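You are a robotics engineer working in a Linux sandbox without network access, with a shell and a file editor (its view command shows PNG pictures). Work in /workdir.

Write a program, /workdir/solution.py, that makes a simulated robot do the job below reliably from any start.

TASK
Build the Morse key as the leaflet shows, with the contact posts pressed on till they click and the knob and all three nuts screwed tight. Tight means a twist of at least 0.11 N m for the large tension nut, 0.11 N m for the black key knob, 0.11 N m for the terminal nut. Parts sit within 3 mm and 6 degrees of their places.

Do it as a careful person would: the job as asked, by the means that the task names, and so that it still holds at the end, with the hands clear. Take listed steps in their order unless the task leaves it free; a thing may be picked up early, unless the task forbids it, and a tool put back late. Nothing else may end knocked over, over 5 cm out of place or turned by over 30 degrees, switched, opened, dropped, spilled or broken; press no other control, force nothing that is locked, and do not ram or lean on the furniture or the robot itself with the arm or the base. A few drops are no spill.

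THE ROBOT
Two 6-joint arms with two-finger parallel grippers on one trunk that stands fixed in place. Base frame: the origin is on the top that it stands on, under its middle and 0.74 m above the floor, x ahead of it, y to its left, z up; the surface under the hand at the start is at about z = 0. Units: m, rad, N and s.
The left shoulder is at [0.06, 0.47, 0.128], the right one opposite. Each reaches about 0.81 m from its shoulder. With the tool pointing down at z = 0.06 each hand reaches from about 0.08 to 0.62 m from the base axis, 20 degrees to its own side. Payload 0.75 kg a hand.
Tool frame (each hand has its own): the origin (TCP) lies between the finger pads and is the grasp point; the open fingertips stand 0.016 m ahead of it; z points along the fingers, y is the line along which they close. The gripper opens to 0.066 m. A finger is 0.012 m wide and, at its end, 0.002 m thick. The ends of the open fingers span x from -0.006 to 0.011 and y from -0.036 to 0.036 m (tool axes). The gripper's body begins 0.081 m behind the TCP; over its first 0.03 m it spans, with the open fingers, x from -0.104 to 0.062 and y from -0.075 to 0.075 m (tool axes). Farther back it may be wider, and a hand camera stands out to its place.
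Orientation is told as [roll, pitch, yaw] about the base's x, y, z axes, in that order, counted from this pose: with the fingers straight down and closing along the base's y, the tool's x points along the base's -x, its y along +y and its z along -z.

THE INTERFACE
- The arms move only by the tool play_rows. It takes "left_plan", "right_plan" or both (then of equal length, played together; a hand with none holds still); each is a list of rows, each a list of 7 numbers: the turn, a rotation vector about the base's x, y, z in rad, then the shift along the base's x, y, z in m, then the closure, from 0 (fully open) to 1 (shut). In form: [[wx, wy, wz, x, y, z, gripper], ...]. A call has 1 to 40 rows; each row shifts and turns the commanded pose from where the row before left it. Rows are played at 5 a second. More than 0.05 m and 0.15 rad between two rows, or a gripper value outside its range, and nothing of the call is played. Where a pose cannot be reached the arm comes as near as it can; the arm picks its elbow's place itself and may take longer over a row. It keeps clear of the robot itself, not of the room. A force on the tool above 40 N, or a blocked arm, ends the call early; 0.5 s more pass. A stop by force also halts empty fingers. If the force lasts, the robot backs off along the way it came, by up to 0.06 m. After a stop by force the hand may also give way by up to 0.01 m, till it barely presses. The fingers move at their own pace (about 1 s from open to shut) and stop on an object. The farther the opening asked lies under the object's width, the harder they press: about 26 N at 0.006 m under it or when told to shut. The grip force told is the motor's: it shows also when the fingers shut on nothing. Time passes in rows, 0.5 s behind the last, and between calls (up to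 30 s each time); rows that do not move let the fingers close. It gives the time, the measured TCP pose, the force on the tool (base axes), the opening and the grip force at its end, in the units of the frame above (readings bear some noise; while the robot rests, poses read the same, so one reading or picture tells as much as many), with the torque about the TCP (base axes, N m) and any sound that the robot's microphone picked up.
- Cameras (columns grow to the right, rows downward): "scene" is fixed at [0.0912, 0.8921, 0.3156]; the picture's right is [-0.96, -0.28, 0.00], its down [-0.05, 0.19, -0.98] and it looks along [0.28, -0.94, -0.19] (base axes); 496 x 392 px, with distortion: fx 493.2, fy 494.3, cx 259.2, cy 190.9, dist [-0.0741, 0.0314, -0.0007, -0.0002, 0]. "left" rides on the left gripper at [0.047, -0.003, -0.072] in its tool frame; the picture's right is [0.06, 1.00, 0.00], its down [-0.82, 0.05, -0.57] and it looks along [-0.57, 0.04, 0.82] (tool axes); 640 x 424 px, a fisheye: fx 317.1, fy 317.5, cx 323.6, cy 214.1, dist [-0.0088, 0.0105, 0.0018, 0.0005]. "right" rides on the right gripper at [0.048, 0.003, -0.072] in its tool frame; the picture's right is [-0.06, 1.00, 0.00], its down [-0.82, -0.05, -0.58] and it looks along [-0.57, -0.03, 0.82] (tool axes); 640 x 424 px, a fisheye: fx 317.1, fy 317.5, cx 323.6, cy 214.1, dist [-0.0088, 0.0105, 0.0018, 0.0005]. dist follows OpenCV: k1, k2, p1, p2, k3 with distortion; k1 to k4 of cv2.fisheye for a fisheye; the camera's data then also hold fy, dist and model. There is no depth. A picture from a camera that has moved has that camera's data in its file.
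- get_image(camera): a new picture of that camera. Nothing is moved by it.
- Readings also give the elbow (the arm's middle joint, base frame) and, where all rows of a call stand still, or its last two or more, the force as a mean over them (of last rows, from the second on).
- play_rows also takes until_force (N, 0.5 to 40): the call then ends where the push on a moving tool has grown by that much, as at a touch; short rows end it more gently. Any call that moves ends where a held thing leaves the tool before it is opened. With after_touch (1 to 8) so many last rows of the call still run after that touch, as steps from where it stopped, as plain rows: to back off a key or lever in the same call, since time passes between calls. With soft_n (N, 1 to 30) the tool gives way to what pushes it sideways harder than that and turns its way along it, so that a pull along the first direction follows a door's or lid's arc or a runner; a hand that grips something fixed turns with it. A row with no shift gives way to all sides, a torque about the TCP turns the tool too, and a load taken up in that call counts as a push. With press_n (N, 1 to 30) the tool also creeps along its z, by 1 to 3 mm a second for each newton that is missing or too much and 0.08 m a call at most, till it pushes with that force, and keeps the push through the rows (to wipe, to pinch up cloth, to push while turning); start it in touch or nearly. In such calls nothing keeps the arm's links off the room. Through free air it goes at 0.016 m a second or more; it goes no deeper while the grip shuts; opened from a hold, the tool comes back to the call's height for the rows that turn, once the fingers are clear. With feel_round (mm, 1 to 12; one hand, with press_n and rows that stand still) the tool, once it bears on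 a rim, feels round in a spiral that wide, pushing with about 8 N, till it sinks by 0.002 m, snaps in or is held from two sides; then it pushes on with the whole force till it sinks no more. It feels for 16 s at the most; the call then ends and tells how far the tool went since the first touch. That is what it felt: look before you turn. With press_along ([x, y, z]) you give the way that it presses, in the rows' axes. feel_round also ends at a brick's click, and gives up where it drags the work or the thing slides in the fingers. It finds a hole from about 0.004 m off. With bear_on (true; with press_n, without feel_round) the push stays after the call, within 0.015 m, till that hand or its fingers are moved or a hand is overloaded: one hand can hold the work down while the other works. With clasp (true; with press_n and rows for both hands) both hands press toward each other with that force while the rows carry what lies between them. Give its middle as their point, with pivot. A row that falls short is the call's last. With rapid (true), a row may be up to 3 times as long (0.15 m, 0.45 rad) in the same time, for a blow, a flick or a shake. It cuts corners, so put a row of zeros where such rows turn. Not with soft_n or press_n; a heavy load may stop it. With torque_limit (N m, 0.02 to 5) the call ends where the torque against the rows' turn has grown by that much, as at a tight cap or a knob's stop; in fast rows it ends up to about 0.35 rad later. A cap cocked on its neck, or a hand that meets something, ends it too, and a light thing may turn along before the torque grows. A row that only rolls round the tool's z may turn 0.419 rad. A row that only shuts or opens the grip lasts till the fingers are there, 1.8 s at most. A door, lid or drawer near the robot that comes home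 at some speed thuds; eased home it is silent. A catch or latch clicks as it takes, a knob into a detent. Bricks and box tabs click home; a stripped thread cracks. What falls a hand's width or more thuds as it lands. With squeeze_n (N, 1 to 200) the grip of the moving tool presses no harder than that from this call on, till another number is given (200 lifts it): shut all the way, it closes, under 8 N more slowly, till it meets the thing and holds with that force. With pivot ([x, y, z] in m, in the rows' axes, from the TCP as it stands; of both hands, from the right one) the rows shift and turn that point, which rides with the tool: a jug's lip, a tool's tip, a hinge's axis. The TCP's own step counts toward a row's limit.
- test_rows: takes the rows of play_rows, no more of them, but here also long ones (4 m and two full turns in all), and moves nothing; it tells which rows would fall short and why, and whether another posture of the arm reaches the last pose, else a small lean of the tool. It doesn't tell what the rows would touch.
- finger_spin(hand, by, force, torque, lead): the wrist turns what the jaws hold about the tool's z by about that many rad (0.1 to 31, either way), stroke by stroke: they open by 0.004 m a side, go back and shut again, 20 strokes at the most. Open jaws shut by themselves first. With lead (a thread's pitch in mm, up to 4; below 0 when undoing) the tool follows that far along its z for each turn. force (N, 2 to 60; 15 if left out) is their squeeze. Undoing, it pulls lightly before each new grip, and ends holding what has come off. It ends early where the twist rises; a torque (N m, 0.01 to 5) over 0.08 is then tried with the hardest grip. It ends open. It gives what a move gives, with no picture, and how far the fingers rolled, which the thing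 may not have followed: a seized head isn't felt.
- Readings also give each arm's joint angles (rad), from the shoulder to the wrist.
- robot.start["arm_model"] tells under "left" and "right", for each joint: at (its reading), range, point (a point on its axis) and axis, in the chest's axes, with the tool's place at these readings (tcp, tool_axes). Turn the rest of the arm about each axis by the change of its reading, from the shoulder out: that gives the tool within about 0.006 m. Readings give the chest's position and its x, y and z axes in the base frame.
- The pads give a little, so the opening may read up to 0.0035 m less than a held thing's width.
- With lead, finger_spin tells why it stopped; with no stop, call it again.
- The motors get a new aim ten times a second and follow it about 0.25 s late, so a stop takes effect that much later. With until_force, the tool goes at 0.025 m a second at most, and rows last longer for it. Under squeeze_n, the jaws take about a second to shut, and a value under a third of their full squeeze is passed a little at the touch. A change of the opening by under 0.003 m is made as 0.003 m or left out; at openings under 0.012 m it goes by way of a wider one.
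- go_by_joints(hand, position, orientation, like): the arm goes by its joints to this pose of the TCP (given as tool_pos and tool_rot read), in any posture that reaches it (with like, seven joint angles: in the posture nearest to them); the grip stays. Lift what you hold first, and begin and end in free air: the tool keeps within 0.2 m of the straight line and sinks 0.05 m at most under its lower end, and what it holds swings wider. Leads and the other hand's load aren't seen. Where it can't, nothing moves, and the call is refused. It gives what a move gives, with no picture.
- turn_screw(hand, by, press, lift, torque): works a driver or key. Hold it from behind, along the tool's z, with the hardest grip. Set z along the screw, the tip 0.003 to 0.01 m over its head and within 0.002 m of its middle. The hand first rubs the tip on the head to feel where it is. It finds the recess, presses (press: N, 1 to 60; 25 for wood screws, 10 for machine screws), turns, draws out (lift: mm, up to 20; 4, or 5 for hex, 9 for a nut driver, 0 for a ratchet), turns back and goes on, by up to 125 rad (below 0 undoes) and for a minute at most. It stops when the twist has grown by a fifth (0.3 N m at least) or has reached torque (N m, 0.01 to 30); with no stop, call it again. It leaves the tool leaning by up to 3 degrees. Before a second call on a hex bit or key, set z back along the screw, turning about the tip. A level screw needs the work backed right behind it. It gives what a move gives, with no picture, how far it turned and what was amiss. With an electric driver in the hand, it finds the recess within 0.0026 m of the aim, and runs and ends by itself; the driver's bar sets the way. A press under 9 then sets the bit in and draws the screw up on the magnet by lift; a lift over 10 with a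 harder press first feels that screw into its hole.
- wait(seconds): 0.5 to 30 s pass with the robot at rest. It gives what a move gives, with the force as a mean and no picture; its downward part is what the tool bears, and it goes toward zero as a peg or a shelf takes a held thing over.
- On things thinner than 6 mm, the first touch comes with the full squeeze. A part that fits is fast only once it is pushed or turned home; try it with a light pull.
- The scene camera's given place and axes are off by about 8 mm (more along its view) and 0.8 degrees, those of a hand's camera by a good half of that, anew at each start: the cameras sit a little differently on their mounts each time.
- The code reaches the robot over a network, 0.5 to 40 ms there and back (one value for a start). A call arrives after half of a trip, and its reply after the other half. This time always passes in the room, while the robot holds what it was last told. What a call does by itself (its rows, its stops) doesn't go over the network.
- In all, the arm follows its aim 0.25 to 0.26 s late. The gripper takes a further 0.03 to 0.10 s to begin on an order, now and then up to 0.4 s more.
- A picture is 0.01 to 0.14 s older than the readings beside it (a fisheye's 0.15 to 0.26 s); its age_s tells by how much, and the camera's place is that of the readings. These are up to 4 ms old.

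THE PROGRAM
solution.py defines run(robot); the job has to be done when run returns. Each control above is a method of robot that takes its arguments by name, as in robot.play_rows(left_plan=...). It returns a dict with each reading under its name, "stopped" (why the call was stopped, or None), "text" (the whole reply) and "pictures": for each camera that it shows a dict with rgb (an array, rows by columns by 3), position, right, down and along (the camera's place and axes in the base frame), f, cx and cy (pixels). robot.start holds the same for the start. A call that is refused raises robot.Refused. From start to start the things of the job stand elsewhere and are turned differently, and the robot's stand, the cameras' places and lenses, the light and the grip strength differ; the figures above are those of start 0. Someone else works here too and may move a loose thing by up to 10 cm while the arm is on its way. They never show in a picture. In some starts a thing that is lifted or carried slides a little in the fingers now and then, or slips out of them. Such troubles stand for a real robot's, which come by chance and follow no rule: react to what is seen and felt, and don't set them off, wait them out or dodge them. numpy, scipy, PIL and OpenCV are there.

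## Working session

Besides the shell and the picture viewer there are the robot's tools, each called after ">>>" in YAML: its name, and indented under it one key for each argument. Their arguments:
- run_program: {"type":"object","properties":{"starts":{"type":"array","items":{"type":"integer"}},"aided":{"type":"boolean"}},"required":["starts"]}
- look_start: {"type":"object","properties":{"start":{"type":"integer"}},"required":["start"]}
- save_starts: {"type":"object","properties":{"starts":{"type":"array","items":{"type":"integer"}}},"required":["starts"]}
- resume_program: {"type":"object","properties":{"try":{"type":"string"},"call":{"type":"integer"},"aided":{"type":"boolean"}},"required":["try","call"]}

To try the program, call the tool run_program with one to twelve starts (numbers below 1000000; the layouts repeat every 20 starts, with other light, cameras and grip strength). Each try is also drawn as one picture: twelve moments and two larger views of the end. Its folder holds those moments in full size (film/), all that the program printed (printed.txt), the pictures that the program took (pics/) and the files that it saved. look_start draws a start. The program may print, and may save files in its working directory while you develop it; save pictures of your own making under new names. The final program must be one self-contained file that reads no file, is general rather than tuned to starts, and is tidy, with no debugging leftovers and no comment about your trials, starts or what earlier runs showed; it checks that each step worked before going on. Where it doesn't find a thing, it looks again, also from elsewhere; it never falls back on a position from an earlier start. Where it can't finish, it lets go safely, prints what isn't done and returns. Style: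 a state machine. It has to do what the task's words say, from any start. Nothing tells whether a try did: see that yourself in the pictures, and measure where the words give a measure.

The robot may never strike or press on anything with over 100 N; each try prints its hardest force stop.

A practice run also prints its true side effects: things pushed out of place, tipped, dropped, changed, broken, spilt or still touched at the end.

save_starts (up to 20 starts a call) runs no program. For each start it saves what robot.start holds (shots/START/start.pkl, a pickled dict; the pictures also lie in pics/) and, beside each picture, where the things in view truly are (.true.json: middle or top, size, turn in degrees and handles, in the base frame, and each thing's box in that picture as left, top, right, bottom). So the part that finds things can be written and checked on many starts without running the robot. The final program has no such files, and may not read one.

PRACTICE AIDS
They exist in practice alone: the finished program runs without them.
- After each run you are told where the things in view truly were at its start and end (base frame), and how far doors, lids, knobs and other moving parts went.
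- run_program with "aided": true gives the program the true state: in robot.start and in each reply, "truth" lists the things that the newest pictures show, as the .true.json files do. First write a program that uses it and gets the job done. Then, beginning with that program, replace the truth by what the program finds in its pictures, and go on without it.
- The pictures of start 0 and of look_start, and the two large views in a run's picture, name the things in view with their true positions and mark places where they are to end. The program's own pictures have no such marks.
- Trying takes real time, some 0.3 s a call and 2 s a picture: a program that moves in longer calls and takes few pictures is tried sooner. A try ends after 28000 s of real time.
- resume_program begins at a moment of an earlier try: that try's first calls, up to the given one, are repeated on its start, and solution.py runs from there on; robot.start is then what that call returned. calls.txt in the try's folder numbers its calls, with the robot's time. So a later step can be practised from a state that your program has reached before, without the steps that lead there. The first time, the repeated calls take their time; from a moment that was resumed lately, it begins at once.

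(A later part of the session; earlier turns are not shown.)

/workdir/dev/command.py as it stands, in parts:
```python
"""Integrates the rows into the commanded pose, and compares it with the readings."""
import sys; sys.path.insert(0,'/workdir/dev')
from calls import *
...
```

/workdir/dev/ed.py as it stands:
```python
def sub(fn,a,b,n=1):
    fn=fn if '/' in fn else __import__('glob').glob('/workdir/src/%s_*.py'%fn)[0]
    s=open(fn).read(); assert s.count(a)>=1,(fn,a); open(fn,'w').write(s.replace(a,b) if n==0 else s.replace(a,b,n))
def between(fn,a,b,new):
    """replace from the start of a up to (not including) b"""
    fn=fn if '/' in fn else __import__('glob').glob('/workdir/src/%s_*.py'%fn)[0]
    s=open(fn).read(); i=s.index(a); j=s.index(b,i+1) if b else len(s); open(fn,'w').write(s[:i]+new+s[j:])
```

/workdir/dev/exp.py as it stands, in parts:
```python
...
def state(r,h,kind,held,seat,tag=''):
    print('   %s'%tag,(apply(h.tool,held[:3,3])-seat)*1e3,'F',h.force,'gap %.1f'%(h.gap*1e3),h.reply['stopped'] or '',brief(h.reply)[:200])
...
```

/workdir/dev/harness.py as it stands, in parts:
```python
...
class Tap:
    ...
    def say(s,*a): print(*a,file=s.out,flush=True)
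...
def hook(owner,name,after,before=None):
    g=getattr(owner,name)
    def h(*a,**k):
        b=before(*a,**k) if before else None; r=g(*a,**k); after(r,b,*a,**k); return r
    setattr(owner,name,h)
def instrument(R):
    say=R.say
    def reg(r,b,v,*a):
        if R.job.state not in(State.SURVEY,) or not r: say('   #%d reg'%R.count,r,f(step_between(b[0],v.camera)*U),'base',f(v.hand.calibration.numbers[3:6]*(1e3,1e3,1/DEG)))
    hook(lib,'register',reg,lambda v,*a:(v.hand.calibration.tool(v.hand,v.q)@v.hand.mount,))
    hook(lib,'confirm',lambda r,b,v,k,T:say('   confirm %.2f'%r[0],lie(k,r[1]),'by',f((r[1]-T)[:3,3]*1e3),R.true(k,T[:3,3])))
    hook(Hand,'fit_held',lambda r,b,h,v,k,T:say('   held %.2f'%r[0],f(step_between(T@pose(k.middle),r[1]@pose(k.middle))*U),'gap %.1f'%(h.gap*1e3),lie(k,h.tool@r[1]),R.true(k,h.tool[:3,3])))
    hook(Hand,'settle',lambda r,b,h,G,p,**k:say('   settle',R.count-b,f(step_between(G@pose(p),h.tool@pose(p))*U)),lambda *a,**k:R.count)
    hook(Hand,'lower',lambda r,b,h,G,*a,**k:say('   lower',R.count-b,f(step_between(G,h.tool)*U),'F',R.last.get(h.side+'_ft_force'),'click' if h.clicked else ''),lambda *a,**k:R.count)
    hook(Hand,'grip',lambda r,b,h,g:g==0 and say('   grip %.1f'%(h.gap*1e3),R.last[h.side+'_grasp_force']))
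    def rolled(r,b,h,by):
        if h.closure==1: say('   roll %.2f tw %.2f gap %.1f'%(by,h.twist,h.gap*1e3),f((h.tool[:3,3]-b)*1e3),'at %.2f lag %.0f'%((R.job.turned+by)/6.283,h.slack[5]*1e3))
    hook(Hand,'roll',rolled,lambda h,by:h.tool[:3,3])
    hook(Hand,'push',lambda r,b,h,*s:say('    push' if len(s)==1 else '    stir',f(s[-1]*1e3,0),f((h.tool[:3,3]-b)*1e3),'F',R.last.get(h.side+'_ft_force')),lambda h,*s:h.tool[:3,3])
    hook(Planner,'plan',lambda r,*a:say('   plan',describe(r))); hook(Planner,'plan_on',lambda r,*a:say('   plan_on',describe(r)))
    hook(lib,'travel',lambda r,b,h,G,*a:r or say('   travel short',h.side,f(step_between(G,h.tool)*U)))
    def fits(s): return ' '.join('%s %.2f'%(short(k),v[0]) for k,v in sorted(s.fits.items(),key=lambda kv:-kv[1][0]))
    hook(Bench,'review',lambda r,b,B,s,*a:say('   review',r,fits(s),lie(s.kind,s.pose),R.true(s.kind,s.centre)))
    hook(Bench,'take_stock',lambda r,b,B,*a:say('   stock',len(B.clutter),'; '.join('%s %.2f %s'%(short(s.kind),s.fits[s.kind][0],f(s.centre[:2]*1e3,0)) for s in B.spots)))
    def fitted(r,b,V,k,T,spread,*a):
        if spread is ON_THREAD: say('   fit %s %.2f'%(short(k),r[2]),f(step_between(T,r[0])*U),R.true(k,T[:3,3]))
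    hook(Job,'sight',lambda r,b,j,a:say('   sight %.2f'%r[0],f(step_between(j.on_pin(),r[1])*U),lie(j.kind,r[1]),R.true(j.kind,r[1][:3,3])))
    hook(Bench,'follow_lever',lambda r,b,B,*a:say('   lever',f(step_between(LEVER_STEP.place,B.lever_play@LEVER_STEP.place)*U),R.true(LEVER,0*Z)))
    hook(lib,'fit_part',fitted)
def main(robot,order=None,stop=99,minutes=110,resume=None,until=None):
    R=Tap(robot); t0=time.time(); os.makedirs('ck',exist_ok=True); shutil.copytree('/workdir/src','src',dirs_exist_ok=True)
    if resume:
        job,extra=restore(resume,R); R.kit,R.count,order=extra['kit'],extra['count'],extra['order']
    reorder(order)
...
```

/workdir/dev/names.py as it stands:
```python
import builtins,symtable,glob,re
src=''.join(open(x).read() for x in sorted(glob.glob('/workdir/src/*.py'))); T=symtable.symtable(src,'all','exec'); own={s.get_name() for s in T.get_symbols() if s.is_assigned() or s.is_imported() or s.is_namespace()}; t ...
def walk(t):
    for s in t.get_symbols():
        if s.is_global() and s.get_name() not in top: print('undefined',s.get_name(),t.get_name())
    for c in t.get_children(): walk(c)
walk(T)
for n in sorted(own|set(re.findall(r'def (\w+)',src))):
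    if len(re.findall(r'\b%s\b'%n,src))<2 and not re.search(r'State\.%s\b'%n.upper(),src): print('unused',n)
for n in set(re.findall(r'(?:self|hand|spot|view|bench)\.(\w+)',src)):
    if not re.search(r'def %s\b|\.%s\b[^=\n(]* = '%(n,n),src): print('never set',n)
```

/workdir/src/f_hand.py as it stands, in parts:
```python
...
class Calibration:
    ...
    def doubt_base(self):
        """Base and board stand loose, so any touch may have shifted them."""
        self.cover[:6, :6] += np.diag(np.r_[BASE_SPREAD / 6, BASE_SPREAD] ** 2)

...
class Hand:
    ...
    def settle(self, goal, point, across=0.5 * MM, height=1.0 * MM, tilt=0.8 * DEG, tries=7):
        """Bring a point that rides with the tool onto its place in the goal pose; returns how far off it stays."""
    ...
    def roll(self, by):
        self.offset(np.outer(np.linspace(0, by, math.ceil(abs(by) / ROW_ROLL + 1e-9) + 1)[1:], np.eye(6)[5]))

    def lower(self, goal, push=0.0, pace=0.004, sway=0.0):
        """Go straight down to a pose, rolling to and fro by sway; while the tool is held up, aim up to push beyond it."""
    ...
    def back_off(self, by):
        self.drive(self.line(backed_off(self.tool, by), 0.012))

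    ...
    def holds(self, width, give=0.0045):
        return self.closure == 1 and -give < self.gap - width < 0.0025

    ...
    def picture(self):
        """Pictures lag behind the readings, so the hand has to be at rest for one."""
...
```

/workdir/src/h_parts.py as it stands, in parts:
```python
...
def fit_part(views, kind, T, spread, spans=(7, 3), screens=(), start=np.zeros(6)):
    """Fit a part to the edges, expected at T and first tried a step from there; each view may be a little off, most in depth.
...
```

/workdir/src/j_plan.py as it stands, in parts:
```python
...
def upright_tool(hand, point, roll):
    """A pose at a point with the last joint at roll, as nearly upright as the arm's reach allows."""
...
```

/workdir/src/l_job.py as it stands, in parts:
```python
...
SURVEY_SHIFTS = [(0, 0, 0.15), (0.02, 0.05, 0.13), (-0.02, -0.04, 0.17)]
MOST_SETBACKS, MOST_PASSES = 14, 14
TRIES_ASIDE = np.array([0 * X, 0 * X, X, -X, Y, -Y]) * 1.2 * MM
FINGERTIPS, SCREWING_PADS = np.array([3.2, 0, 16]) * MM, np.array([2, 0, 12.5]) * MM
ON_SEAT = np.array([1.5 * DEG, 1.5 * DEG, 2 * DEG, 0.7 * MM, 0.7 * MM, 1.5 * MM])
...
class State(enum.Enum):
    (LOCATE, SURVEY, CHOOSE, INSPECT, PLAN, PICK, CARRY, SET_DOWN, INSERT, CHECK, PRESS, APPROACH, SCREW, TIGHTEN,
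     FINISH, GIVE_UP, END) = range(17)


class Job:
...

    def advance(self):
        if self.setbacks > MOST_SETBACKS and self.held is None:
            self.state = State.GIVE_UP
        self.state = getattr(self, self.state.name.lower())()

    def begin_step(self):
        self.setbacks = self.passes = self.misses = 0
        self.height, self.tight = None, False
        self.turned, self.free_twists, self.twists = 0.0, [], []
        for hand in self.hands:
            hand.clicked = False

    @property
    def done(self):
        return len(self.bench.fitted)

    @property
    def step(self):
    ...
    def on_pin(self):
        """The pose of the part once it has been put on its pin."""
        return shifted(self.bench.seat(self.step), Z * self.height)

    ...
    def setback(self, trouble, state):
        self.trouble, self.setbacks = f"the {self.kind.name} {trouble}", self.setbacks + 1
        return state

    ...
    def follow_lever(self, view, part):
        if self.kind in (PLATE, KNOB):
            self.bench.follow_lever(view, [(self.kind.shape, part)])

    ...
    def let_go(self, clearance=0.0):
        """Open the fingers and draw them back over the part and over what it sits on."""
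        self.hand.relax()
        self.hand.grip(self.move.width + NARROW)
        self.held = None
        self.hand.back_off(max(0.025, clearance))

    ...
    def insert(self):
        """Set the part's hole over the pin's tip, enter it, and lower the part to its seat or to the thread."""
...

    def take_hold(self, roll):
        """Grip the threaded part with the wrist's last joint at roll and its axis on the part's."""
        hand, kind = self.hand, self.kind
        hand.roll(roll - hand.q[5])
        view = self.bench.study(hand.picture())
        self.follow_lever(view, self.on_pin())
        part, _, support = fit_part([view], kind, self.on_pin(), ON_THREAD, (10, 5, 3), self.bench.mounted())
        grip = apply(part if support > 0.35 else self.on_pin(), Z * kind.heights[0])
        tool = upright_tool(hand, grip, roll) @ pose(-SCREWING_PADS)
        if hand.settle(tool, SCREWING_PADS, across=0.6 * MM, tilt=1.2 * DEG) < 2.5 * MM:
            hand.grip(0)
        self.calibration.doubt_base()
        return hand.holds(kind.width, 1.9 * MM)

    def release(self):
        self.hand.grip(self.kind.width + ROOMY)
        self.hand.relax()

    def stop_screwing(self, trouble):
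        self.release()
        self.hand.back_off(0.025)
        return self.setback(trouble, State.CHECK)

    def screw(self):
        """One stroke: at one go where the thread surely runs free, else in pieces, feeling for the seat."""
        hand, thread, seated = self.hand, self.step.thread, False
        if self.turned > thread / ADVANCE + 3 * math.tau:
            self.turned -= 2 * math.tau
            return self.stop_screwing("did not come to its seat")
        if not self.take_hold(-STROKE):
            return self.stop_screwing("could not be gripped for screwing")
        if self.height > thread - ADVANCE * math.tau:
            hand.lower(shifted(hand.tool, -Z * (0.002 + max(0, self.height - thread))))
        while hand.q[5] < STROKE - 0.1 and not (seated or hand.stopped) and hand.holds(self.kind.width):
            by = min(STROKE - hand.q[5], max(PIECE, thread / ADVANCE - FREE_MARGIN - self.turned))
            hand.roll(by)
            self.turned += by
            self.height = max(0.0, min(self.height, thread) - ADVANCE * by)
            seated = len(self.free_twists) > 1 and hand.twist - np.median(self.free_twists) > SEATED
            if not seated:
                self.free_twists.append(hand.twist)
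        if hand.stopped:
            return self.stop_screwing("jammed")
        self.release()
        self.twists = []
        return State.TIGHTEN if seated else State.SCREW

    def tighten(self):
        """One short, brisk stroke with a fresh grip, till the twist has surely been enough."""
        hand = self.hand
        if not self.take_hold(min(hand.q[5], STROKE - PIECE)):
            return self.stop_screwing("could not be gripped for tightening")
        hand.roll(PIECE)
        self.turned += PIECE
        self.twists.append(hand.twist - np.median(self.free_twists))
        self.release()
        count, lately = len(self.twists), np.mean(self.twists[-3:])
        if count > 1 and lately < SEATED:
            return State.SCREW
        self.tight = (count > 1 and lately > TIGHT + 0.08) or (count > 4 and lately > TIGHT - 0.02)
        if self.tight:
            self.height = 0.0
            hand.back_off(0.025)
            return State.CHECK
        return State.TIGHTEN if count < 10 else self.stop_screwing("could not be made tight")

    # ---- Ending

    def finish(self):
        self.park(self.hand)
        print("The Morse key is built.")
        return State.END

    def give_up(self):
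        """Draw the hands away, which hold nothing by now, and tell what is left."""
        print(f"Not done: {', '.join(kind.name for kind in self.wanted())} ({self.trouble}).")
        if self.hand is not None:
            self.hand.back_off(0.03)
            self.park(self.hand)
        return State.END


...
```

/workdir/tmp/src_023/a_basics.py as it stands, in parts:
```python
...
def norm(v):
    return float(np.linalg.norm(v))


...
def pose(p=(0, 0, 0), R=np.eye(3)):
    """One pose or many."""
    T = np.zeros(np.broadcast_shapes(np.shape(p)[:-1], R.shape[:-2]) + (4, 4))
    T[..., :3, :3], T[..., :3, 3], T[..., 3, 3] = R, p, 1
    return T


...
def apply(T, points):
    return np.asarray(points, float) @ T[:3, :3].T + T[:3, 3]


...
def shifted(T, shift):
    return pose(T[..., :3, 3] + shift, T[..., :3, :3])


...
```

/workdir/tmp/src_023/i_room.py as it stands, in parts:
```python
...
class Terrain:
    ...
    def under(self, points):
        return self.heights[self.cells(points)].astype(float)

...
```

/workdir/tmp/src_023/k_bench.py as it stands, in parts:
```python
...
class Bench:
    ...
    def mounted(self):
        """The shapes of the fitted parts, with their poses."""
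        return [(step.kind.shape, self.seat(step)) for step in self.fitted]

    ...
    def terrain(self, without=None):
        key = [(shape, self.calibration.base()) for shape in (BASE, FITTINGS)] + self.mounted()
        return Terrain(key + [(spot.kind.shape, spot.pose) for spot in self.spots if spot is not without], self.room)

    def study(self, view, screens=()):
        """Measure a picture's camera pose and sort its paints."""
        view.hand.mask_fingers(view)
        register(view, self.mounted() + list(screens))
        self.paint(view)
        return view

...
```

```bash
cd /workdir && cat src/g_scene.py src/c_vision.py src/h_parts.py
```

```text
# --------------------------------------------------------------------------
# Finding the kit, and the camera's pose from it
# --------------------------------------------------------------------------


def locate_board(views):
    """The board's x, y and turn in the frame of the cameras' poses."""
    cell, half = 0.005, 130
    axis = (np.arange(2 * half + 1) - half) * cell
    x, y = np.meshgrid(axis, axis, indexing="ij")
    green, dark = np.zeros(x.shape, np.float32), np.zeros(x.shape, np.float32)
    for view in views:
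        pixels = view.project(np.stack([x + 0.35, y, np.full(x.shape, 0.015)], -1))
        shown = view.shows(pixels) & (np.abs(x) < 0.25)
        colour = view.sample(view.rgb, pixels) + 4.0
        hue, light = np.log(colour[..., 1] / colour[..., 0]), np.log(colour.mean(-1))
        if shown.sum() > 200:
            green += shown * np.clip((hue - np.mean(np.percentile(hue[shown], (20, 90)))) / 0.08, -1, 1)
            dark += shown * np.clip((np.median(light[shown]) - light) / 0.4, 0, 1)
    best = (-np.inf, None)
    x, y = x[50:-50, 50:-50], y[50:-50, 50:-50]
    for angle in np.arange(-20, 21, 4) * DEG:
        along, across = np.abs(x * math.cos(angle) + y * math.sin(angle)), np.abs(y * math.cos(angle) - x * math.sin(angle))
        on_board = np.maximum(along - BOARD_HALF[0], across - BOARD_HALF[1])
        on_base = np.maximum(along - BASE_HALF[0], across - BASE_HALF[1])
        edge = np.sign(on_board) * (np.abs(on_board) < 0.04)
        spot = 3.0 * (on_base < 0) - 1.5 * ((on_base > 0) & (on_base < 0.04))
        score = sum(cv2.matchTemplate(image, pattern.astype(np.float32), cv2.TM_CCORR)
                    for image, pattern in ((green, edge), (dark, spot)))
        i, j = np.unravel_index(score.argmax(), score.shape)
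        best = max(best, (score[i, j], (0.35 + (i - 50) * cell, (j - 50) * cell, angle)))
    return best[1]


def register(view, screens=()):
    """Measure the poses of hand and base from a picture; screens are shapes that may hide the edges."""
    hand, calibration = view.hand, view.hand.calibration
    H = calibration.expect(hand, view.q)
    expected, tool, base = H @ calibration.cover @ H.T, calibration.tool(hand, view.q), calibration.numbers[BASE_PLACE].copy()
    variance = np.diag(expected)
    doubt = math.sqrt(variance[3:8].sum()) / max(0.08, (tool @ hand.mount)[2, 3]) + math.sqrt(variance[:3].sum())
    spans = [span for span in (70, 30, 12) if span < 5 * doubt * view.focal[0]] + [6, 3]

    def place(x):
        local = inverse(moved(tool, x[:6]) @ hand.mount)
        return [local] + [local @ flat_pose(base + x[6:])] * 2

    def probe(poses, span):
        hiding = [(shape, poses[0] @ T) for shape, T in screens]
        return [Probes(view, BOARD, poses[0], span, greener_outside, hiding + [(BASE, poses[1]), (FIXTURES, poses[0])]),
                Probes(view, BASE, poses[1], span, darker_inside, hiding + [(FITTINGS, poses[1])]),
                Probes(view, FITTINGS, poses[1], span, brighter_inside, hiding, np.full(len(FITTINGS.edges), span < 15))]

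    step, cover, support = adjust(probe, place, np.zeros(9), expected, spans)
    support = np.concatenate(support)
    sound = len(support) > 20 and support.mean() > 0.4
    if sound:
        calibration.learn(H, step, cover)
    view.camera = calibration.tool(hand, view.q) @ hand.mount
    return sound
# --------------------------------------------------------------------------
# Pictures, and fitting shapes to the edges in them
# --------------------------------------------------------------------------

OPPONENT = np.array([[0.3, 0.5, 0.2], [0.9, -0.9, 0.0], [0.3, 0.3, -0.6]], np.float32)
PEAKS = 4


class View:
    """A fisheye picture with the pose of its camera."""

    def __init__(self, picture):
        self.rgb = picture["rgb"]
        self.focal = np.array([picture["f"], picture.get("fy", picture["f"])])
        self.centre = np.array([picture["cx"], picture["cy"]])
        self.lens = np.array(picture["dist"][:4])
        axes = np.array([picture["right"], picture["down"], picture["along"]]).T
        self.told = pose(picture["position"], Rotation.from_matrix(axes).as_matrix())
        self.camera = self.told
        rows, columns = np.indices(self.rgb.shape[:2])
        self.free = (np.hypot(columns - self.centre[0], rows - self.centre[1]) < 1.05 * self.focal[0]).astype(np.uint8)

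    def pixels(self, local):
        """Where points given in the camera's frame show."""
        off = np.hypot(local[..., 0], local[..., 1]) + 1e-12
        angle = np.arctan2(off, local[..., 2])
        square, k = np.minimum(angle * angle, 1.7), self.lens
        scale = angle * (1 + square * (k[0] + square * (k[1] + square * (k[2] + square * k[3])))) / off
        return local[..., :2] * scale[..., None] * self.focal + self.centre

    def project(self, points):
        return self.pixels((np.asarray(points, float) - self.camera[:3, 3]) @ self.camera[:3, :3])

    def rays(self, pixels):
        flat = (np.asarray(pixels, float) - self.centre) / self.focal
        radius = np.linalg.norm(flat, axis=-1, keepdims=True) + 1e-12
        angle, k = radius, self.lens
        for _ in range(5):
            square = angle * angle
            angle = radius / (1 + square * (k[0] + square * (k[1] + square * (k[2] + square * k[3]))))
        return np.concatenate([flat / radius * np.sin(angle), np.cos(angle)], -1) @ self.camera[:3, :3].T

    def sample(self, image, pixels):
        grid = np.clip(np.atleast_2d(pixels), -9, 9999).astype(np.float32)
        found = cv2.remap(image, grid.reshape(len(grid), -1, 2), None, cv2.INTER_LINEAR)
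        return found.reshape(np.shape(pixels)[:-1] + image.shape[2:])

    def shows(self, pixels):
        return self.sample(self.free, pixels) > 0 if len(pixels) else np.zeros(0, bool)


def any_contrast(slope, level):
    return np.linalg.norm(slope @ OPPONENT.T, axis=-1) / (1.0 + 0.02 * level.mean(-1))


def darker_inside(slope, level):
    return slope.mean(-1) / (2.0 + 0.06 * level.mean(-1))


def brighter_inside(slope, level):
    return -darker_inside(slope, level)


def greener_outside(slope, level):
    red, green = level[..., 0] + 4, level[..., 1] + 4
    return (slope[..., 1] / green - slope[..., 0] / red) / 0.02


class Probes:
    """Edge points of a shape in one picture, each with the picture's edges found across it."""

    def __init__(self, view, shape, local, span, contrast=any_contrast, screens=(), chosen=None):
        self.view = view
        eye = inverse(local)[:3, 3]
        index = shape.seen_from(eye, contrast is not any_contrast)
        if chosen is not None:
            index = index[chosen[index]]
        index = index[view.shows(view.pixels(apply(local, shape.edges[index, 0])))]
        for screen, screen_local in screens:
            back = inverse(screen_local)
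            index = index[~screen.hides(apply(back @ local, shape.edges[index, 0]), back[:3, 3])]
        edges = shape.edges[index]
        self.index, self.points = index, edges[:, 0]
        self.pixels = view.pixels(apply(local, self.points))
        along = unit(view.pixels(apply(local, self.points + 1e-4 * edges[:, 1])) - self.pixels)
        outward = view.pixels(apply(local, self.points + 1e-4 * (edges[:, 2] + edges[:, 3]))) - self.pixels
        self.across = along[:, ::-1] * (1, -1)
        self.across *= np.where((self.across * outward).sum(1) < 0, -1, 1)[:, None]
        self.offsets = np.zeros((len(index), PEAKS))
        self.strengths = np.zeros((len(index), PEAKS))
        if len(index):
            self._search(along, span, contrast)

    def _search(self, along, span, contrast):
        stride = max(1.0, span / 14)
        steps = np.arange(-math.ceil(span / stride) - 2, math.ceil(span / stride) + 3) * stride
        line = self.pixels[:, None] + steps[None, :, None] * self.across[:, None]
        values = np.mean([self.view.sample(self.view.rgb, line + side * along[:, None]) for side in (-1.2, 0, 1.2)], 0)
        slope = (values[:, 2:] - values[:, :-2]) / 2
        level = (values[:, 2:] + values[:, 1:-1] + values[:, :-2]) / 3
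        free = self.view.shows(line)
        strength = contrast(slope, level)
        before, here, after = strength[:, :-2], strength[:, 1:-1], strength[:, 2:]
        peak = (here > before) & (here >= after) & (here > 0) & free[:, :-4] & free[:, 4:]
        size = np.linalg.norm(slope @ OPPONENT.T, axis=-1) if contrast is not greener_outside else strength
        bend = np.minimum(size[:, :-2] - 2 * size[:, 1:-1] + size[:, 2:], -1e-6)
        places = steps[2:-2] + stride * np.clip((size[:, :-2] - size[:, 2:]) / (2 * bend), -0.9, 0.9)
        here = np.where(peak, here, 0.0)
        best = np.argsort(-here, axis=1)[:, :PEAKS]
        self.offsets = np.take_along_axis(places, best, 1)
        strongest = np.take_along_axis(here, best, 1)
        self.strengths = strongest ** 2 / (strongest ** 2 + 1.0 + (0.25 * strongest[:, :1]) ** 2)

    def shift(self, local):
        """How far across its edge each point lies from where it was probed."""
        return ((self.view.pixels(apply(local, self.points)) - self.pixels) * self.across).sum(1)

    def match(self, shift, blur):
        """Each point's distance to the picture's edge, and how much it counts."""
        misses = self.offsets - shift[:, None]
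        votes = self.strengths * np.exp(-0.5 * (misses / blur) ** 2)
        total = votes.sum(1)
        return (votes * misses).sum(1) / (total + 1e-9), total / (total + 0.15)

    def support(self, shift, blur=0.9):
        return (self.strengths * np.exp(-0.5 * ((self.offsets - shift[:, None]) / blur) ** 2)).max(1)


def adjust(probe, place, start, spread, spans=(10, 4), centre=None):
    """Fit numbers to edges.

    place(numbers) gives shapes' poses in their cameras' frames, probe(poses, span) their Probes;
    spread tells how far each number is expected to lie from centre.
    Returns the numbers, their covariance and the support of each edge point.
    """
    numbers = np.array(start, float)
    centre = numbers.copy() if centre is None else centre
    prior = np.diag(1 / np.square(spread)) if np.ndim(spread) == 1 else np.linalg.inv(spread)
    for span in spans:
        poses = place(numbers)
        probes = probe(poses, span)
        nudged = [place(numbers + 1e-5 * e) for e in np.eye(len(numbers))]
        slopes = np.vstack([np.stack([p.shift(n[i]) for n in nudged], 1) for i, p in enumerate(probes)]) / 1e-5
        cuts = np.cumsum([len(p.points) for p in probes])[:-1]
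        step = np.zeros(len(numbers))
        for blur in np.repeat(np.geomspace(0.45 * span, max(0.7, 0.12 * span), 4), 2):
            found = [p.match(s, blur) for p, s in zip(probes, np.split(slopes @ step, cuts))]
            misses, weights = (np.concatenate(x) for x in zip(*found))
            weighted = slopes.T * (weights / (1.0 + blur * blur))
            information = weighted @ slopes + prior
            step += np.linalg.solve(information, weighted @ misses + prior @ (centre - numbers - step))
        support = [p.support(s) for p, s in zip(probes, np.split(slopes @ step, cuts))]
        numbers = numbers + step
    return numbers, np.linalg.inv(information), support


# --------------------------------------------------------------------------
# Finding the loose parts
# --------------------------------------------------------------------------

# A tint is (log red/green, log blue/green), counted from the board's. Each colour spans a line between two tints.
PAINT_TINTS = [((-0.05, 0.095), (-0.08, 0.2)), ((0.0, -0.33), (0.2, -0.78)), ((0.55, 0.06), (1.1, 0.15)),
               ((-0.5, -0.17), (-0.95, -0.42)), ((0.29, -0.03), (0.36, -0.05))]
GROUND_TINTS = [((0, 0), (-0.27, 0.05)), ((0, 0), (0.18, -0.18)), ((-0.14, 0.135), (-0.17, 0.135))]
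TINT_STEP = 0.01


def paint_table():
    """For each tint, how surely it is each paint (0 to 255)."""
    tints = (np.indices((256, 256)).transpose(1, 2, 0) - 128) * TINT_STEP
    distances = []
    for a, b in np.array(PAINT_TINTS + GROUND_TINTS):
        share = np.clip((tints - a) @ (b - a) / ((b - a) @ (b - a)), 0, 1)
        distances.append(np.linalg.norm(tints - a - share[..., None] * (b - a), axis=-1))
    own = distances[:len(PAINT_TINTS)]
    others = [np.min(distances[:k] + distances[k + 1:], 0) for k in range(len(own))]
    return np.stack([255 * np.clip(0.5 + (b - a) / (b + a), 0, 1) for a, b in zip(own, others)], -1).astype(np.uint8)


PAINT_TABLE = paint_table()


def tones(rgb):
    """The tint and the log of the brightness."""
    logs = np.log(rgb + np.float32(6))
    return np.stack([logs[..., 0] - logs[..., 1], logs[..., 2] - logs[..., 1], logs.mean(-1)], -1)


def board_tone(view):
    x, y = np.meshgrid(np.linspace(-0.13, 0.13, 40), np.linspace(-0.28, 0.28, 80))
    pixels = view.project(np.stack([x, y, np.full(x.shape, BOARD_TOP)], -1)[(np.abs(x) > 0.1) | (np.abs(y) > 0.075)])
    pixels = pixels[view.shows(pixels)]
    return np.median(tones(view.sample(view.rgb, pixels)), 0) if len(pixels) > 60 else None


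def covered(view, things, margin):
    """The pixels that these shapes cover, and so many more all round."""
    image = np.zeros_like(view.free)
    for shape, T in things:
        for solid in shape.solids:
            points = apply(inverse(view.camera) @ T, np.vstack([solid.edges[:, 0], solid.corners]))
            pixels = view.pixels(points[points[:, 2] > 0.2 * np.linalg.norm(points, axis=1)])
            if len(pixels) > 2:
                cv2.fillConvexPoly(image, cv2.convexHull(np.round(pixels).astype(np.int32)), 1)
    return cv2.dilate(image, np.ones((2 * margin + 1,) * 2, np.uint8)) > 0


def sort_paints(view, white, known, base):
    """Give a view its paints, and the pixels that known things leave clear; on the black base only bright ones count."""
    tone = tones(cv2.GaussianBlur(view.rgb.astype(np.float32), (0, 0), 0.8)) - white
    index = np.clip(np.round(tone[..., :2] / TINT_STEP) + 128, 0, 255).astype(int)
    view.white, view.paints = white, PAINT_TABLE[index[..., 0], index[..., 1]].transpose(2, 0, 1).copy()
    clear = (view.free > 0) & ~covered(view, known, 3)
    face = clear & covered(view, [(BASE_FACE, base)], 0)
    bright = tone[..., 2] > np.median(tone[face, 2]) + 0.35 if face.any() else face
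    view.clear = np.uint8(clear & (~covered(view, [(BASE, base)], 2) | face & bright))


def find_leaflet(views):
    place = lambda x: [inverse(view.camera) @ flat_pose(x) for view in views]
    probe = lambda poses, span: [Probes(view, LEAFLET, local, span, greener_outside) for view, local in zip(views, poses)]
    found = adjust(probe, place, (BOARD_HALF[0] + 0.035, 0, 0), np.array([0.015, 0.05, 2 * DEG]), (70, 30, 10, 4))[0]
    return flat_pose(found - X * 1.5 * MM)


def find_blobs(views, terrain, searched):
    """The patches of each paint at the places that are to be searched, as points two millimetres apart."""
    x, y = np.meshgrid(np.arange(-0.27, 0.24, 2 * MM), np.arange(-0.45, 0.45, 2 * MM), indexing="ij")
    points = np.stack([x, y, 0 * x], -1)
    points[..., 2] = np.minimum(terrain.under(points), BASE_TOP) + 7 * MM
    votes, total = np.zeros((len(PAINT_TINTS),) + x.shape), np.full(x.shape, 0.33 ** -4)
    for view in views:
        pixels = view.project(points)
        weight = view.sample(view.clear, pixels) / np.square(np.square(points - view.camera[:3, 3]).sum(-1))
        votes += [weight * view.sample(paint, pixels) / 255 for paint in view.paints]
        total += weight
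    for paint, share in enumerate(votes / total * searched(points)):
        labels, _ = ndimage.label(ndimage.gaussian_filter(share, 0.7) > 0.36)
        for label in np.flatnonzero(np.bincount(labels.ravel())[1:] >= 8) + 1:
            yield paint, points[labels == label]


def nearest_views(views, centre, reach):
    """The two to four views that show a spot best."""
    around = centre + reach * np.array([0 * X, X, -X, Y, -Y])
    shown = [np.mean(2 * v.sample(v.clear, v.project(around)) + v.shows(v.project(around))) for v in views]
    worth = [share ** 2 / norm(centre - view.camera[:3, 3]) for share, view in zip(shown, views)]
    return [views[k] for k, least in zip(np.argsort(worth)[::-1], (0, 0.02, 0.62, 0.62)) if worth[k] >= least * max(worth)]


def hollowness(view, T):
    """How much darker than its rim the end of a post shows in the middle, if that end faces the camera."""
    if unit(T[:3, 3] - view.camera[:3, 3]) @ T[:3, 2] < 0.3:
        return 0.0
    rings = np.array([apply(T, circle(radius * MM, 0 * Z, count=16)) for radius in (0.8, 1.8, 2.6, 5.2)])
    light = tones(view.sample(view.rgb, view.project(rings)))[..., 2]
    return np.percentile(light[-1], 30) - np.sort(light[:-1], None)[:10].mean()


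WALL, TOP, HOLE = 1, 2, 3


class Patch:
    """One paint round a spot as several views show it, laid flat on a level."""

    def __init__(self, views, paint, centre, half):
        self.views, self.centre, self.cell = views, centre, max(0.6 * MM, half / 85)
        self.middle, self.most = round(half / self.cell), round(0.009 / self.cell)
        offsets = (np.indices((2 * self.middle + 1,) * 2)[::-1].transpose(1, 2, 0) - self.middle) * self.cell
        pixels = [view.project(centre + np.dstack([offsets, 0 * offsets[..., 0]])) for view in views]
        self.clear = np.array([view.sample(view.clear, p) for view, p in zip(views, pixels)], np.float32)
        self.paint = self.clear * np.float32([view.sample(view.paints[paint], p) / 255 for view, p in zip(views, pixels)])
        self.tones = np.array([tones(view.sample(view.rgb, p)) - view.white for view, p in zip(views, pixels)])

    def draw(self, shape, poses):
        """For each view, what shows where: holes, faces that mirror the sky, and walls that may mirror the ground."""
        images = np.zeros(self.paint.shape, np.uint8)
        for view, T, image in zip(self.views, poses, images):
            eye, own_eye = view.camera[:3, 3], apply(inverse(T), view.camera[:3, 3])

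            def fill(points, value):
                rays = apply(T, points) - eye
                cast = (eye + rays * (self.centre[2] - eye[2]) / rays[:, 2:] - self.centre)[:, :2] / self.cell + self.middle
                cv2.fillConvexPoly(image, cv2.convexHull(np.round(cast * 8).astype(np.int32)), value, cv2.LINE_4, 3)

            for solid in sorted(shape.solids, key=lambda s: -norm(s.corners.mean(0) - own_eye)):
                fill(solid.corners, WALL)
                sight = unit(own_eye - solid.spots)
                facing = (sight * solid.normals).sum(1, keepdims=True)
                skyward = np.flatnonzero((facing[:, 0] > 0) & ((2 * facing * solid.normals - sight) @ T[2, :3] > 0.1))
                if len(skyward):
                    fill(np.vstack([solid.faces[k] for k in skyward]), TOP)
            for mouth in shape.rims:
                if unit(own_eye - mouth[0, 0]) @ mouth[0, 2] > 0.35:
                    fill(mouth[:, 0], HOLE)
        return images

    def best_shift(self, shape, T):
        """How much paint and little else a shape can cover when shifted, and its pose then."""
        most = self.most
        images = self.draw(shape, [T] * len(self.views))[:, most:-most, most:-most]
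        gain = sum(cv2.matchTemplate(np.dstack([paint, paint - clear]), np.float32([[0, 0], [1, 0.25], [1, 1], [1, 0]])[image], cv2.TM_CCORR)
                   for paint, clear, image in zip(self.paint, self.clear, images))
        row, column = np.unravel_index(gain.argmax(), gain.shape)
        return gain.max(), shifted(T, np.array([column - most, row - most, 0]) * self.cell)

    def widened(self, masks, by):
        wide = 2 * round(by / self.cell) + 1
        return ndimage.maximum_filter(masks, (1, wide, wide))

    def agreement(self, kind, poses):
        """How well a part's outlines, holes and tone agree with the pictures (about 1 at best)."""
        images = self.draw(kind.shape, poses)
        inside, holes = images > 0, (images == HOLE) & (self.clear > 0)
        lacking = ((self.clear - self.paint) * np.array([0, 0.25, 0.35 if kind is SPRING else 1, 0])[images]).sum()
        score = (self.paint * inside).sum() / ((self.paint * self.widened(inside, 5 * MM)).sum() + lacking + 30)
        for light, hole, rim_ in zip(self.tones[..., 2], holes, self.widened(holes, 2 * MM) & inside & ~holes & (self.clear > 0)):
            if min(hole.sum(), rim_.sum()) > 3:
                score += np.clip(np.median(light[rim_]) - np.percentile(light[hole], 35) - 0.2, -0.3, 0.3) * 0.5 / len(images)
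        tops = (images == TOP) & (self.paint > 0.5)
        if kind.tone and tops.any():
            score -= 0.02 * np.minimum(np.square((np.median(self.tones[tops], 0)[1:] - kind.tone) / (0.03, 0.3)), 9).sum()
        return score


def resting_poses(kind, centre, direction, levels):
    """The ways in which a part may lie about here, each with whether it then rests on one level alone."""
    if kind is LEVER:
        turns = [(about(2, direction + end + d * DEG) @ about(0, roll * DEG), roll == 0)
                 for end in (0, math.pi) for d in (-4, 0, 4) for roll in (0, -30, 30)]
    else:
        tilts = {tilt: 16 if kind.round else 24 for tilt in kind.rests}
        if len(levels) > 1:
            tilts.update({tilt: 12 for tilt in (25, 55, 125, 155) if tilt < max(kind.rests)})
        turns = [(about(2, math.tau * k / count) @ about(1, tilt * DEG), tilt in kind.rests)
                 for tilt, count in tilts.items() for k in range(1 if kind.round and tilt % 180 == 0 else count)]
    underside = kind.shape.solids[0].corners if kind is LEVER else kind.shape.corners
    for (R, flat), level in itertools.product(turns, levels):
        yield pose(np.r_[(centre - R @ kind.middle)[:2], level - (underside @ R[2]).min()], R), flat


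def fit_part(views, kind, T, spread, spans=(7, 3), screens=(), start=np.zeros(6)):
    """Fit a part to the edges, expected at T and first tried a step from there; each view may be a little off, most in depth.

    Returns the part's pose, its pose for each view, and the edges' support.
    """
    centred, back = T @ pose(kind.middle), pose(-kind.middle)
    eyes = inverse(np.array([view.camera for view in views]))
    sights = [centred[:3, 3] - view.camera[:3, 3] for view in views]
    frames = np.array([norm(sight) * turn_onto(Z, unit(sight)) for sight in sights])
    sideways = 0.004 if len(views) > 1 else 1e-5
    each = lambda x: shifted(moved(centred, x[:6]) @ back, (frames @ x[6:].reshape(-1, 3, 1))[..., 0])
    hiding = [[(shape, eye @ place) for shape, place in screens] for eye in eyes]
    probe = lambda poses, span: [Probes(view, kind.shape, local, span, screens=own)
                                 for view, local, own in zip(views, poses, hiding)]
    spread = np.r_[spread, [sideways, sideways, 0.012] * len(views)]
    first = np.r_[start, np.zeros(3 * len(views))]
    step, _, support = adjust(probe, lambda x: eyes @ each(x), first, spread, spans, 0 * first)
    support = np.concatenate(support)
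    return moved(centred, step[:6]) @ back, each(step), support.sum() / (len(support) + 3)


LEVELS = (0.0, BOARD_TOP, 0.018, BASE_TOP)
FLAT = np.array([0.2 * DEG, 0.2 * DEG, 8 * DEG, 2.5 * MM, 2.5 * MM, 0.15 * MM])
LEANING = np.r_[[8 * DEG] * 3, [2.5 * MM] * 3]
NEARLY = np.array([0.3 * DEG, 0.3 * DEG, 4 * DEG, 2.5 * MM, 2.5 * MM, 0.3 * MM])


def recognise(views, kind, centre, direction, terrain):
    """The best pose of a part of this kind at a spot, with its score."""
    reach = max(kind.radius, kind.height / 2) + 0.006
    if kind is LEVER:
        heights = terrain.under(centre + np.outer(np.linspace(-reach, reach, 40), heading(direction)))
        heights = heights[heights >= heights[17:23].min()]
    else:
        heights = terrain.under(centre + np.vstack([circle(share * reach, np.zeros(3)) for share in (0.3, 0.6, 1)]))
    levels = [level for level in LEVELS if np.abs(heights - level).min() < 0.6 * MM] or [BOARD_TOP]
    patch = Patch(nearest_views(views, centre, 0.7 * kind.radius), kind.paint, centre, 0.016 + 1.15 * max(kind.radius, kind.height))
    trials = []
    for T, flat in resting_poses(kind, centre, direction, levels):
        gain, T = patch.best_shift(kind.shape, T)
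        trials.append((gain - 2 * abs(gain) * terrain.unrest(kind, T) - 0.1 * abs(gain) * (not flat), T, flat))
    trials.sort(key=lambda trial: -trial[0])

    def fits_from(T, flat):
        for spread, penalty in [(FLAT, 0)] * flat + [(LEANING, 0.07)] * (len(levels) > 1 or not flat):
            found, poses, support = fit_part(patch.views, kind, T, spread, (12, 6, 3) if kind is LEVER else (8, 5, 3))
            yield patch.agreement(kind, poses) + 0.5 * (support - 0.6) - penalty - terrain.unrest(kind, found), found, spread is FLAT

    fits, tried = [(-1.0, trials[0][1], False)], []
    for gain, T, flat in trials:
        if len(tried) < 9 and gain >= 0.55 * trials[0][0] and not any(alike(kind, T, other) for other in tried):
            tried.append(T)
            fits += fits_from(T, flat)
    if kind is not POST:
        return max(fits, key=lambda fit: fit[0])[:2]
    _, T, flat = max(fits, key=lambda fit: fit[0])
    ends = [max(fits_from(start, flat), key=lambda fit: fit[0]) for start in (T, T @ kind.end_for_end)]
    return max(ends, key=lambda fit: fit[0] + 0.2 * np.clip(max(hollowness(view, fit[1]) for view in patch.views), 0, 1))[:2]


def confirm(view, kind, T):
    """The score and pose of a part that is expected close to pose T."""
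    patch = Patch([view], kind.paint, apply(T, kind.middle), 0.016 + 1.15 * max(kind.radius, kind.height))
    options = []
    for start in (T, patch.best_shift(kind.shape, T)[1]):
        found, poses, support = fit_part([view], kind, start, NEARLY, (12, 6, 3))
        options.append((patch.agreement(kind, poses) + 0.5 * (support - 0.6), found))
    score, found = max(options, key=lambda option: option[0])
    reversed_ = kind is POST and hollowness(view, fit_part([view], kind, found @ kind.end_for_end, NEARLY, (12, 6, 3))[0]) > 0.55
    return 0.0 if reversed_ else score, found


def alike(kind, A, B):
    cosine = A[:3, 2] @ B[:3, 2]
    same_way = max(cosine, -cosine * kind.two_way) > 0.88 and (kind.round or A[:3, 0] @ B[:3, 0] > 0.88)
    return same_way and abs(apply(A, kind.middle)[2] - apply(B, kind.middle)[2]) < 0.005
```

```bash
cd /workdir && cat > tmp/e1.py <<'E'
import sys; sys.path.insert(0,'/workdir/dev')
from ed import *
sub('l','MOST_SETBACKS, MOST_PASSES = 14, 14','MOST_SETBACKS, MOST_PASSES = 20, 14')
sub('l','FINGERTIPS, SCREWING_PADS = np.array([3.2, 0, 16]) * MM, np.array([2, 0, 12.5]) * MM',
 'FINGERTIPS, SPINNING_PADS, TIGHTENING_PADS = np.array([(3.2, 0, 16), (0.7, 0, 12.5), (2, 0, 12.5)]) * MM')
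sub('l','''     FINISH, GIVE_UP, END) = range(17)''','''     FINISH, RECOVER, GIVE_UP, END) = range(18)''')
between('l','    def advance(self):','    def begin_step','''    def advance(self):
        if self.setbacks > MOST_SETBACKS and self.held is None:
            self.state = State.GIVE_UP
        try:
            self.state = getattr(self, self.state.name.lower())()
        except Exception as error:
            self.state = self.mishap(error)

    def mishap(self, error):
        """The state to go on with after a refused call or a failed computation."""
        if self.state in (State.FINISH, State.GIVE_UP):
            return State.END
        if self.state is State.RECOVER:
            self.held, self.setbacks = None, MOST_SETBACKS
        return self.setback(f"was held up by an error: {error}", State.RECOVER)

''')
between('l','    def take_hold(self, roll):','    def release(self):','''    def take_hold(self, roll, pads):
        """Grip the threaded part at this point of the pads, with the wrist's last joint at roll."""
        hand, kind = self.hand, self.kind
        hand.roll(roll - hand.q[5])
        view = self.bench.study(hand.picture())
        self.follow_lever(view, self.on_pin())
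        part, _, support = fit_part([view], kind, self.on_pin(), ON_THREAD, (10, 5, 3), self.bench.mounted())
        grip = apply(part if support > 0.35 else self.on_pin(), Z * kind.heights[0])
        tool = upright_tool(hand, grip, roll) @ pose(-pads)
        if hand.settle(tool, pads, across=0.6 * MM, tilt=1.2 * DEG) > 2.5 * MM:
            hand.settle(tool, pads, across=MM, height=2 * MM, tilt=2 * DEG)
        miss = apply(tool, pads) - apply(hand.tool, pads)
        if norm(miss[:2]) < 2.2 * MM and abs(miss[2]) < 3 * MM:
            hand.grip(0)
        self.calibration.doubt_base()
        return hand.holds(kind.width, 1.9 * MM)

''')
sub('l','''        if not self.take_hold(-STROKE):''','''        if not self.take_hold(-STROKE, SPINNING_PADS):''')
sub('l','''        self.twists = []
        return State.TIGHTEN if seated else State.SCREW''','''        return State.TIGHTEN if seated else State.SCREW''')
sub('l','''            seated = len(self.free_twists) > 1 and hand.twist - np.median(self.free_twists) > SEATED
''','''            self.twists = [hand.twist - np.median(self.free_twists) if len(self.free_twists) > 1 else 0.0]
            seated = self.twists[0] > SEATED
''')
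between('l','    def tighten(self):','    # ---- Ending','''    def tighten(self):
        """One short stroke with a fresh grip. The twist reads unsteadily, so the second highest reading is what counts."""
        hand = self.hand
        if not self.take_hold(min(hand.q[5], STROKE - PIECE), TIGHTENING_PADS):
            return self.stop_screwing("could not be gripped for tightening")
        hand.roll(PIECE)
        self.turned += PIECE
        self.twists.append(hand.twist - np.median(self.free_twists))
        self.release()
        strokes, twist = len(self.twists) - 1, sorted(self.twists)[-2]
        if strokes > 1 and twist < SEATED:
            return State.SCREW
        self.tight = strokes > 1 and twist > TIGHT + np.interp(strokes, (2, 3, 9), (0.1, 0.04, 0))
        if self.tight:
            self.height = 0.0
            hand.back_off(0.025)
            return State.CHECK
        return State.TIGHTEN if strokes < 12 else self.stop_screwing("could not be made tight")

''')
sub('l','''    def give_up(self):''','''    def recover(self):
        """Put a held part down right where it is, draw the hand back and look round afresh."""
        hand = self.hand
        if self.held is not None:
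            points = apply(hand.tool @ self.held, self.kind.points)
            hand.lower(shifted(hand.tool, Z * (self.bench.terrain().under(points) - points[:, 2]).max()))
            self.let_go()
        elif hand is not None:
            hand.grip(hand.gap + NARROW)
            hand.back_off(0.03)
        if self.bench.room is None:
            return State.LOCATE
        return State.SURVEY if self.height is None else State.CHECK

    def give_up(self):''')
sub('/workdir/dev/harness.py','''    hook(lib,'fit_part',fitted)''','''    hook(lib,'fit_part',fitted)
    def oops(j,e):
        say('   !!EXC',traceback.format_exc()[-900:]); print('EXC',repr(e))
        if isinstance(e,(NameError,TypeError,AttributeError)): open('/workdir/tmp/halt','w')
    hook(Job,'mishap',lambda *a:None,oops)''')
E
python tmp/e1.py && python dev/names.py; cat dev/bundle.py | head -30; cat src/b_shapes.py; ls tmp/halt; python -c "import pycodestyle" ; python -c "import pyflakes"; python -c "import black"
```

```text
unused run
never set CORNER
never set SIZE
"""Fit shape parameters together with the views' poses."""
from lib import *
def bundle(make,params,free,groups,spans=(6,4,3,3,2.5,2.5),verbose=True,pspread=2.0):
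    """make(params)->list of (shape,contrast,screen indices[,chosen fn]); groups: dicts with place(x)->[pose per view], views, x, spread, centre"""
    params=dict(params); p0=dict(params)
    for span in spans:
        sh=make(params); nud=[make({**params,k:params[k]+1e-3}) for k in free]
        A=np.eye(len(free))/pspread**2; b=np.array([p0[k]-params[k] for k in free])/pspread**2; keep=[]
        for g in groups:
            P=g['place'](g['x']); n=len(g['x']); NP=[g['place'](g['x']+1e-5*e) for e in np.eye(n)]
            J=[];K=[];M=[];W=[];S=[]
            for iv,v in enumerate(g['views']):
                for j,it in enumerate(sh):
                    s,con,scr=it[:3]
                    pr=Probes(v,s,P[iv],span,con,[(sh[k][0],P[iv]) for k in scr],it[3](s) if len(it)>3 else None)
                    if not len(pr.index): continue
                    J.append(np.stack([pr.shift(q[iv]) for q in NP],1)/1e-5)
                    cols=[]
                    for ns in nud:
                        e=ns[j][0].edges
                        cols.append(((v.pixels(apply(P[iv],e[pr.index,0]))-pr.pixels)*pr.across).sum(1)/1e-3 if len(e)==len(s.edges) else np.zeros(len(pr.index)))
                    K.append(np.stack(cols,1) if cols else np.zeros((len(pr.index),0)))
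                    m,w=pr.match(np.zeros(len(pr.index)),max(.7,span*.35)); M.append(m);W.append(w);S.append(pr.support(np.zeros(len(pr.index))))
            if not J: continue
            J=np.vstack(J);K=np.vstack(K);M=np.concatenate(M);W=np.concatenate(W)
            pri=np.diag(1/np.square(g['spread']))
            H=(J.T*W)@J+pri; r=(J.T*W)@M+pri@(g.get('centre',0*g['x'])-g['x']); C=(J.T*W)@K; Hi=np.linalg.inv(H)
            A+=(K.T*W)@K-C.T@Hi@C; b+=(K.T*W)@M-C.T@Hi@r; keep.append((g,Hi,r,C)); g['sup']=np.concatenate(S).mean(); g['cov']=Hi
        d=np.linalg.solve(A,b)*1.3 if len(free) else np.zeros(0)
        for g,Hi,r,C in keep: g['x']=g['x']+Hi@(r*1.3-C@d)
# --------------------------------------------------------------------------
# Shapes: unions of convex solids, with points along their edges
# --------------------------------------------------------------------------

HULL_PLANES = 14


class Solid:
    """The convex body between two polygons (given in mm) with equally many corners."""

    def __init__(self, low, high, spacing=2.5):
        low, high = np.array(low, float) * MM, np.array(high, float) * MM
        self.corners = np.vstack([low, high])
        middle = self.corners.mean(0)
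        low_next, high_next = np.roll(low, -1, 0), np.roll(high, -1, 0)
        spots = np.vstack([(low + high + low_next + high_next) / 4, low.mean(0), high.mean(0)])
        normals = unit(np.vstack([np.cross(high_next - low, high - low_next),
                                  np.cross(low - spots[-2], low_next - spots[-2]).sum(0),
                                  np.cross(high - spots[-1], high_next - spots[-1]).sum(0)]))
        normals *= np.sign(((spots - middle) * normals).sum(1))[:, None]
        self.faces, self.normals, self.spots = [*np.stack([low, low_next, high_next, high], 1), low, high], normals, spots
        n = len(low)
        sides = np.arange(n)
        start, end = np.vstack([low, high, low]), np.vstack([low_next, high_next, high])
        counts = np.maximum(1, np.round(np.linalg.norm(end - start, axis=1) / MM / spacing + 0.013)).astype(int)
        edge = np.repeat(np.arange(3 * n), counts)
        share = np.concatenate([(np.arange(c) + 0.5) / c for c in counts])
        first = np.r_[sides, sides, sides]
        second = np.r_[np.full(n, n), np.full(n, n + 1), np.roll(sides, 1)]
        self.edges = np.stack([start[edge] + share[:, None] * (end - start)[edge], unit(end - start)[edge],
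                               normals[first[edge]], normals[second[edge]]], 1)
        self.crease = (self.edges[:, 2] * self.edges[:, 3]).sum(1) < 0.9
        faces = np.r_[np.linspace(0, n, HULL_PLANES - 2, endpoint=False).astype(int), n, n + 1]
        inset = (0.35 * MM + 0.036 * norm(low[0] - spots[-2]) * (faces < n) * (n > 12))
        self.planes = np.c_[normals[faces], (normals * spots).sum(1)[faces] - inset]


def circle(radius, centre, axis=Z, count=36):
    across = turn_onto(Z, axis)
    angles = np.arange(count) * 2 * math.pi / count
    return centre + 1.002 * radius * (np.outer(np.cos(angles), across[:, 0]) + np.outer(np.sin(angles), across[:, 1]))


def lathe(profile, at=(0, 0, 0), axis=Z, count=36):
    """Solids of revolution from (radius, height) points in mm."""
    at = np.array(at, float)
    return [Solid(circle(r0, at + axis * z0, axis, count), circle(r1, at + axis * z1, axis, count), 1.5)
            for (r0, z0), (r1, z1) in zip(profile, profile[1:]) if z1 > z0]


def block(x0, x1, y0, y1, z0, z1, spacing=2.5):
    outline = [(x0, y0), (x1, y0), (x1, y1), (x0, y1)]
    return [Solid([c + (z0,) for c in outline], [c + (z1,) for c in outline], spacing)]


def rim(radius, at, normal=Z):
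    """The edge points of a hole's mouth in a face."""
    points = circle(radius, np.array(at, float), normal, 14) * MM
    along = unit(np.roll(points, -1, 0) - np.roll(points, 1, 0))
    normals = np.tile(normal, (len(points), 1))
    return np.stack([points, along, normals, normals], 1)


class Shape:
    def __init__(self, solids, rims=()):
        self.solids, self.rims = solids, rims
        self.edges = np.concatenate([s.edges for s in solids] + list(rims))
        self.crease = np.concatenate([s.crease for s in solids] + [np.ones(len(r), bool) for r in rims])
        self.planes = np.array([s.planes for s in solids])
        self.corners = np.vstack([s.corners for s in solids])

    def hides(self, points, eye):
        """Which points the shape hides from the eye (all in the shape's own frame)."""
        normals = self.planes[..., :3]
        room = self.planes[..., 3:] - normals @ points.T
        rate = normals @ (eye - points).T
        reach = room / np.where(np.abs(rate) < 1e-12, 1e-12, rate)
        enters = np.where(rate < 0, reach, 0.0).max(1).clip(0)
        leaves = np.where(rate >= 0, reach, 1.0).min(1).clip(None, 1)
        return (leaves > enters).any(0)

    def seen_from(self, eye, outline_only=False):
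        """Indices of the edge points that show."""
        sight = eye - self.edges[:, 0]
        first = (sight * self.edges[:, 2]).sum(1) > 0
        second = (sight * self.edges[:, 3]).sum(1) > 0
        shown = first != second
        if not outline_only:
            shown |= first & second & self.crease
        index = np.flatnonzero(shown)
        return index[~self.hides(self.edges[index, 0], eye)]


def finger(side):
    """A finger in the tool's frame, with its gripping edge at y = 0."""
    def level(near, far, inner, outer, z):
        return [(near, side * inner, z), (far, side * inner, z), (far, side * outer, z), (near, side * outer, z)]
    blade = Solid(level(8.32, -1.81, 0, 1.15, 16), level(23.35, -27.31, 6.97, 30.63, -56), 1.5)
    root = Solid(level(17, -27, 7, 32, -54), level(26, -27, 7, 36, -76))
    return Shape([blade, root] + lathe([(11.5, 6), (11.5, 28)], (16.5, 0, -49), Y * side, 24))


FINGERS = {side: finger(side) for side in (-1, 1)}ls: cannot access 'tmp/halt': No such file or directory
Traceback (most recent call last):
  File "<string>", line 1, in <module>
    import pycodestyle
ModuleNotFoundError: No module named 'pycodestyle'
Traceback (most recent call last):
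  File "<string>", line 1, in <module>
    import pyflakes
ModuleNotFoundError: No module named 'pyflakes'
Traceback (most recent call last):
  File "<string>", line 1, in <module>
    import black
ModuleNotFoundError: No module named 'black'
```

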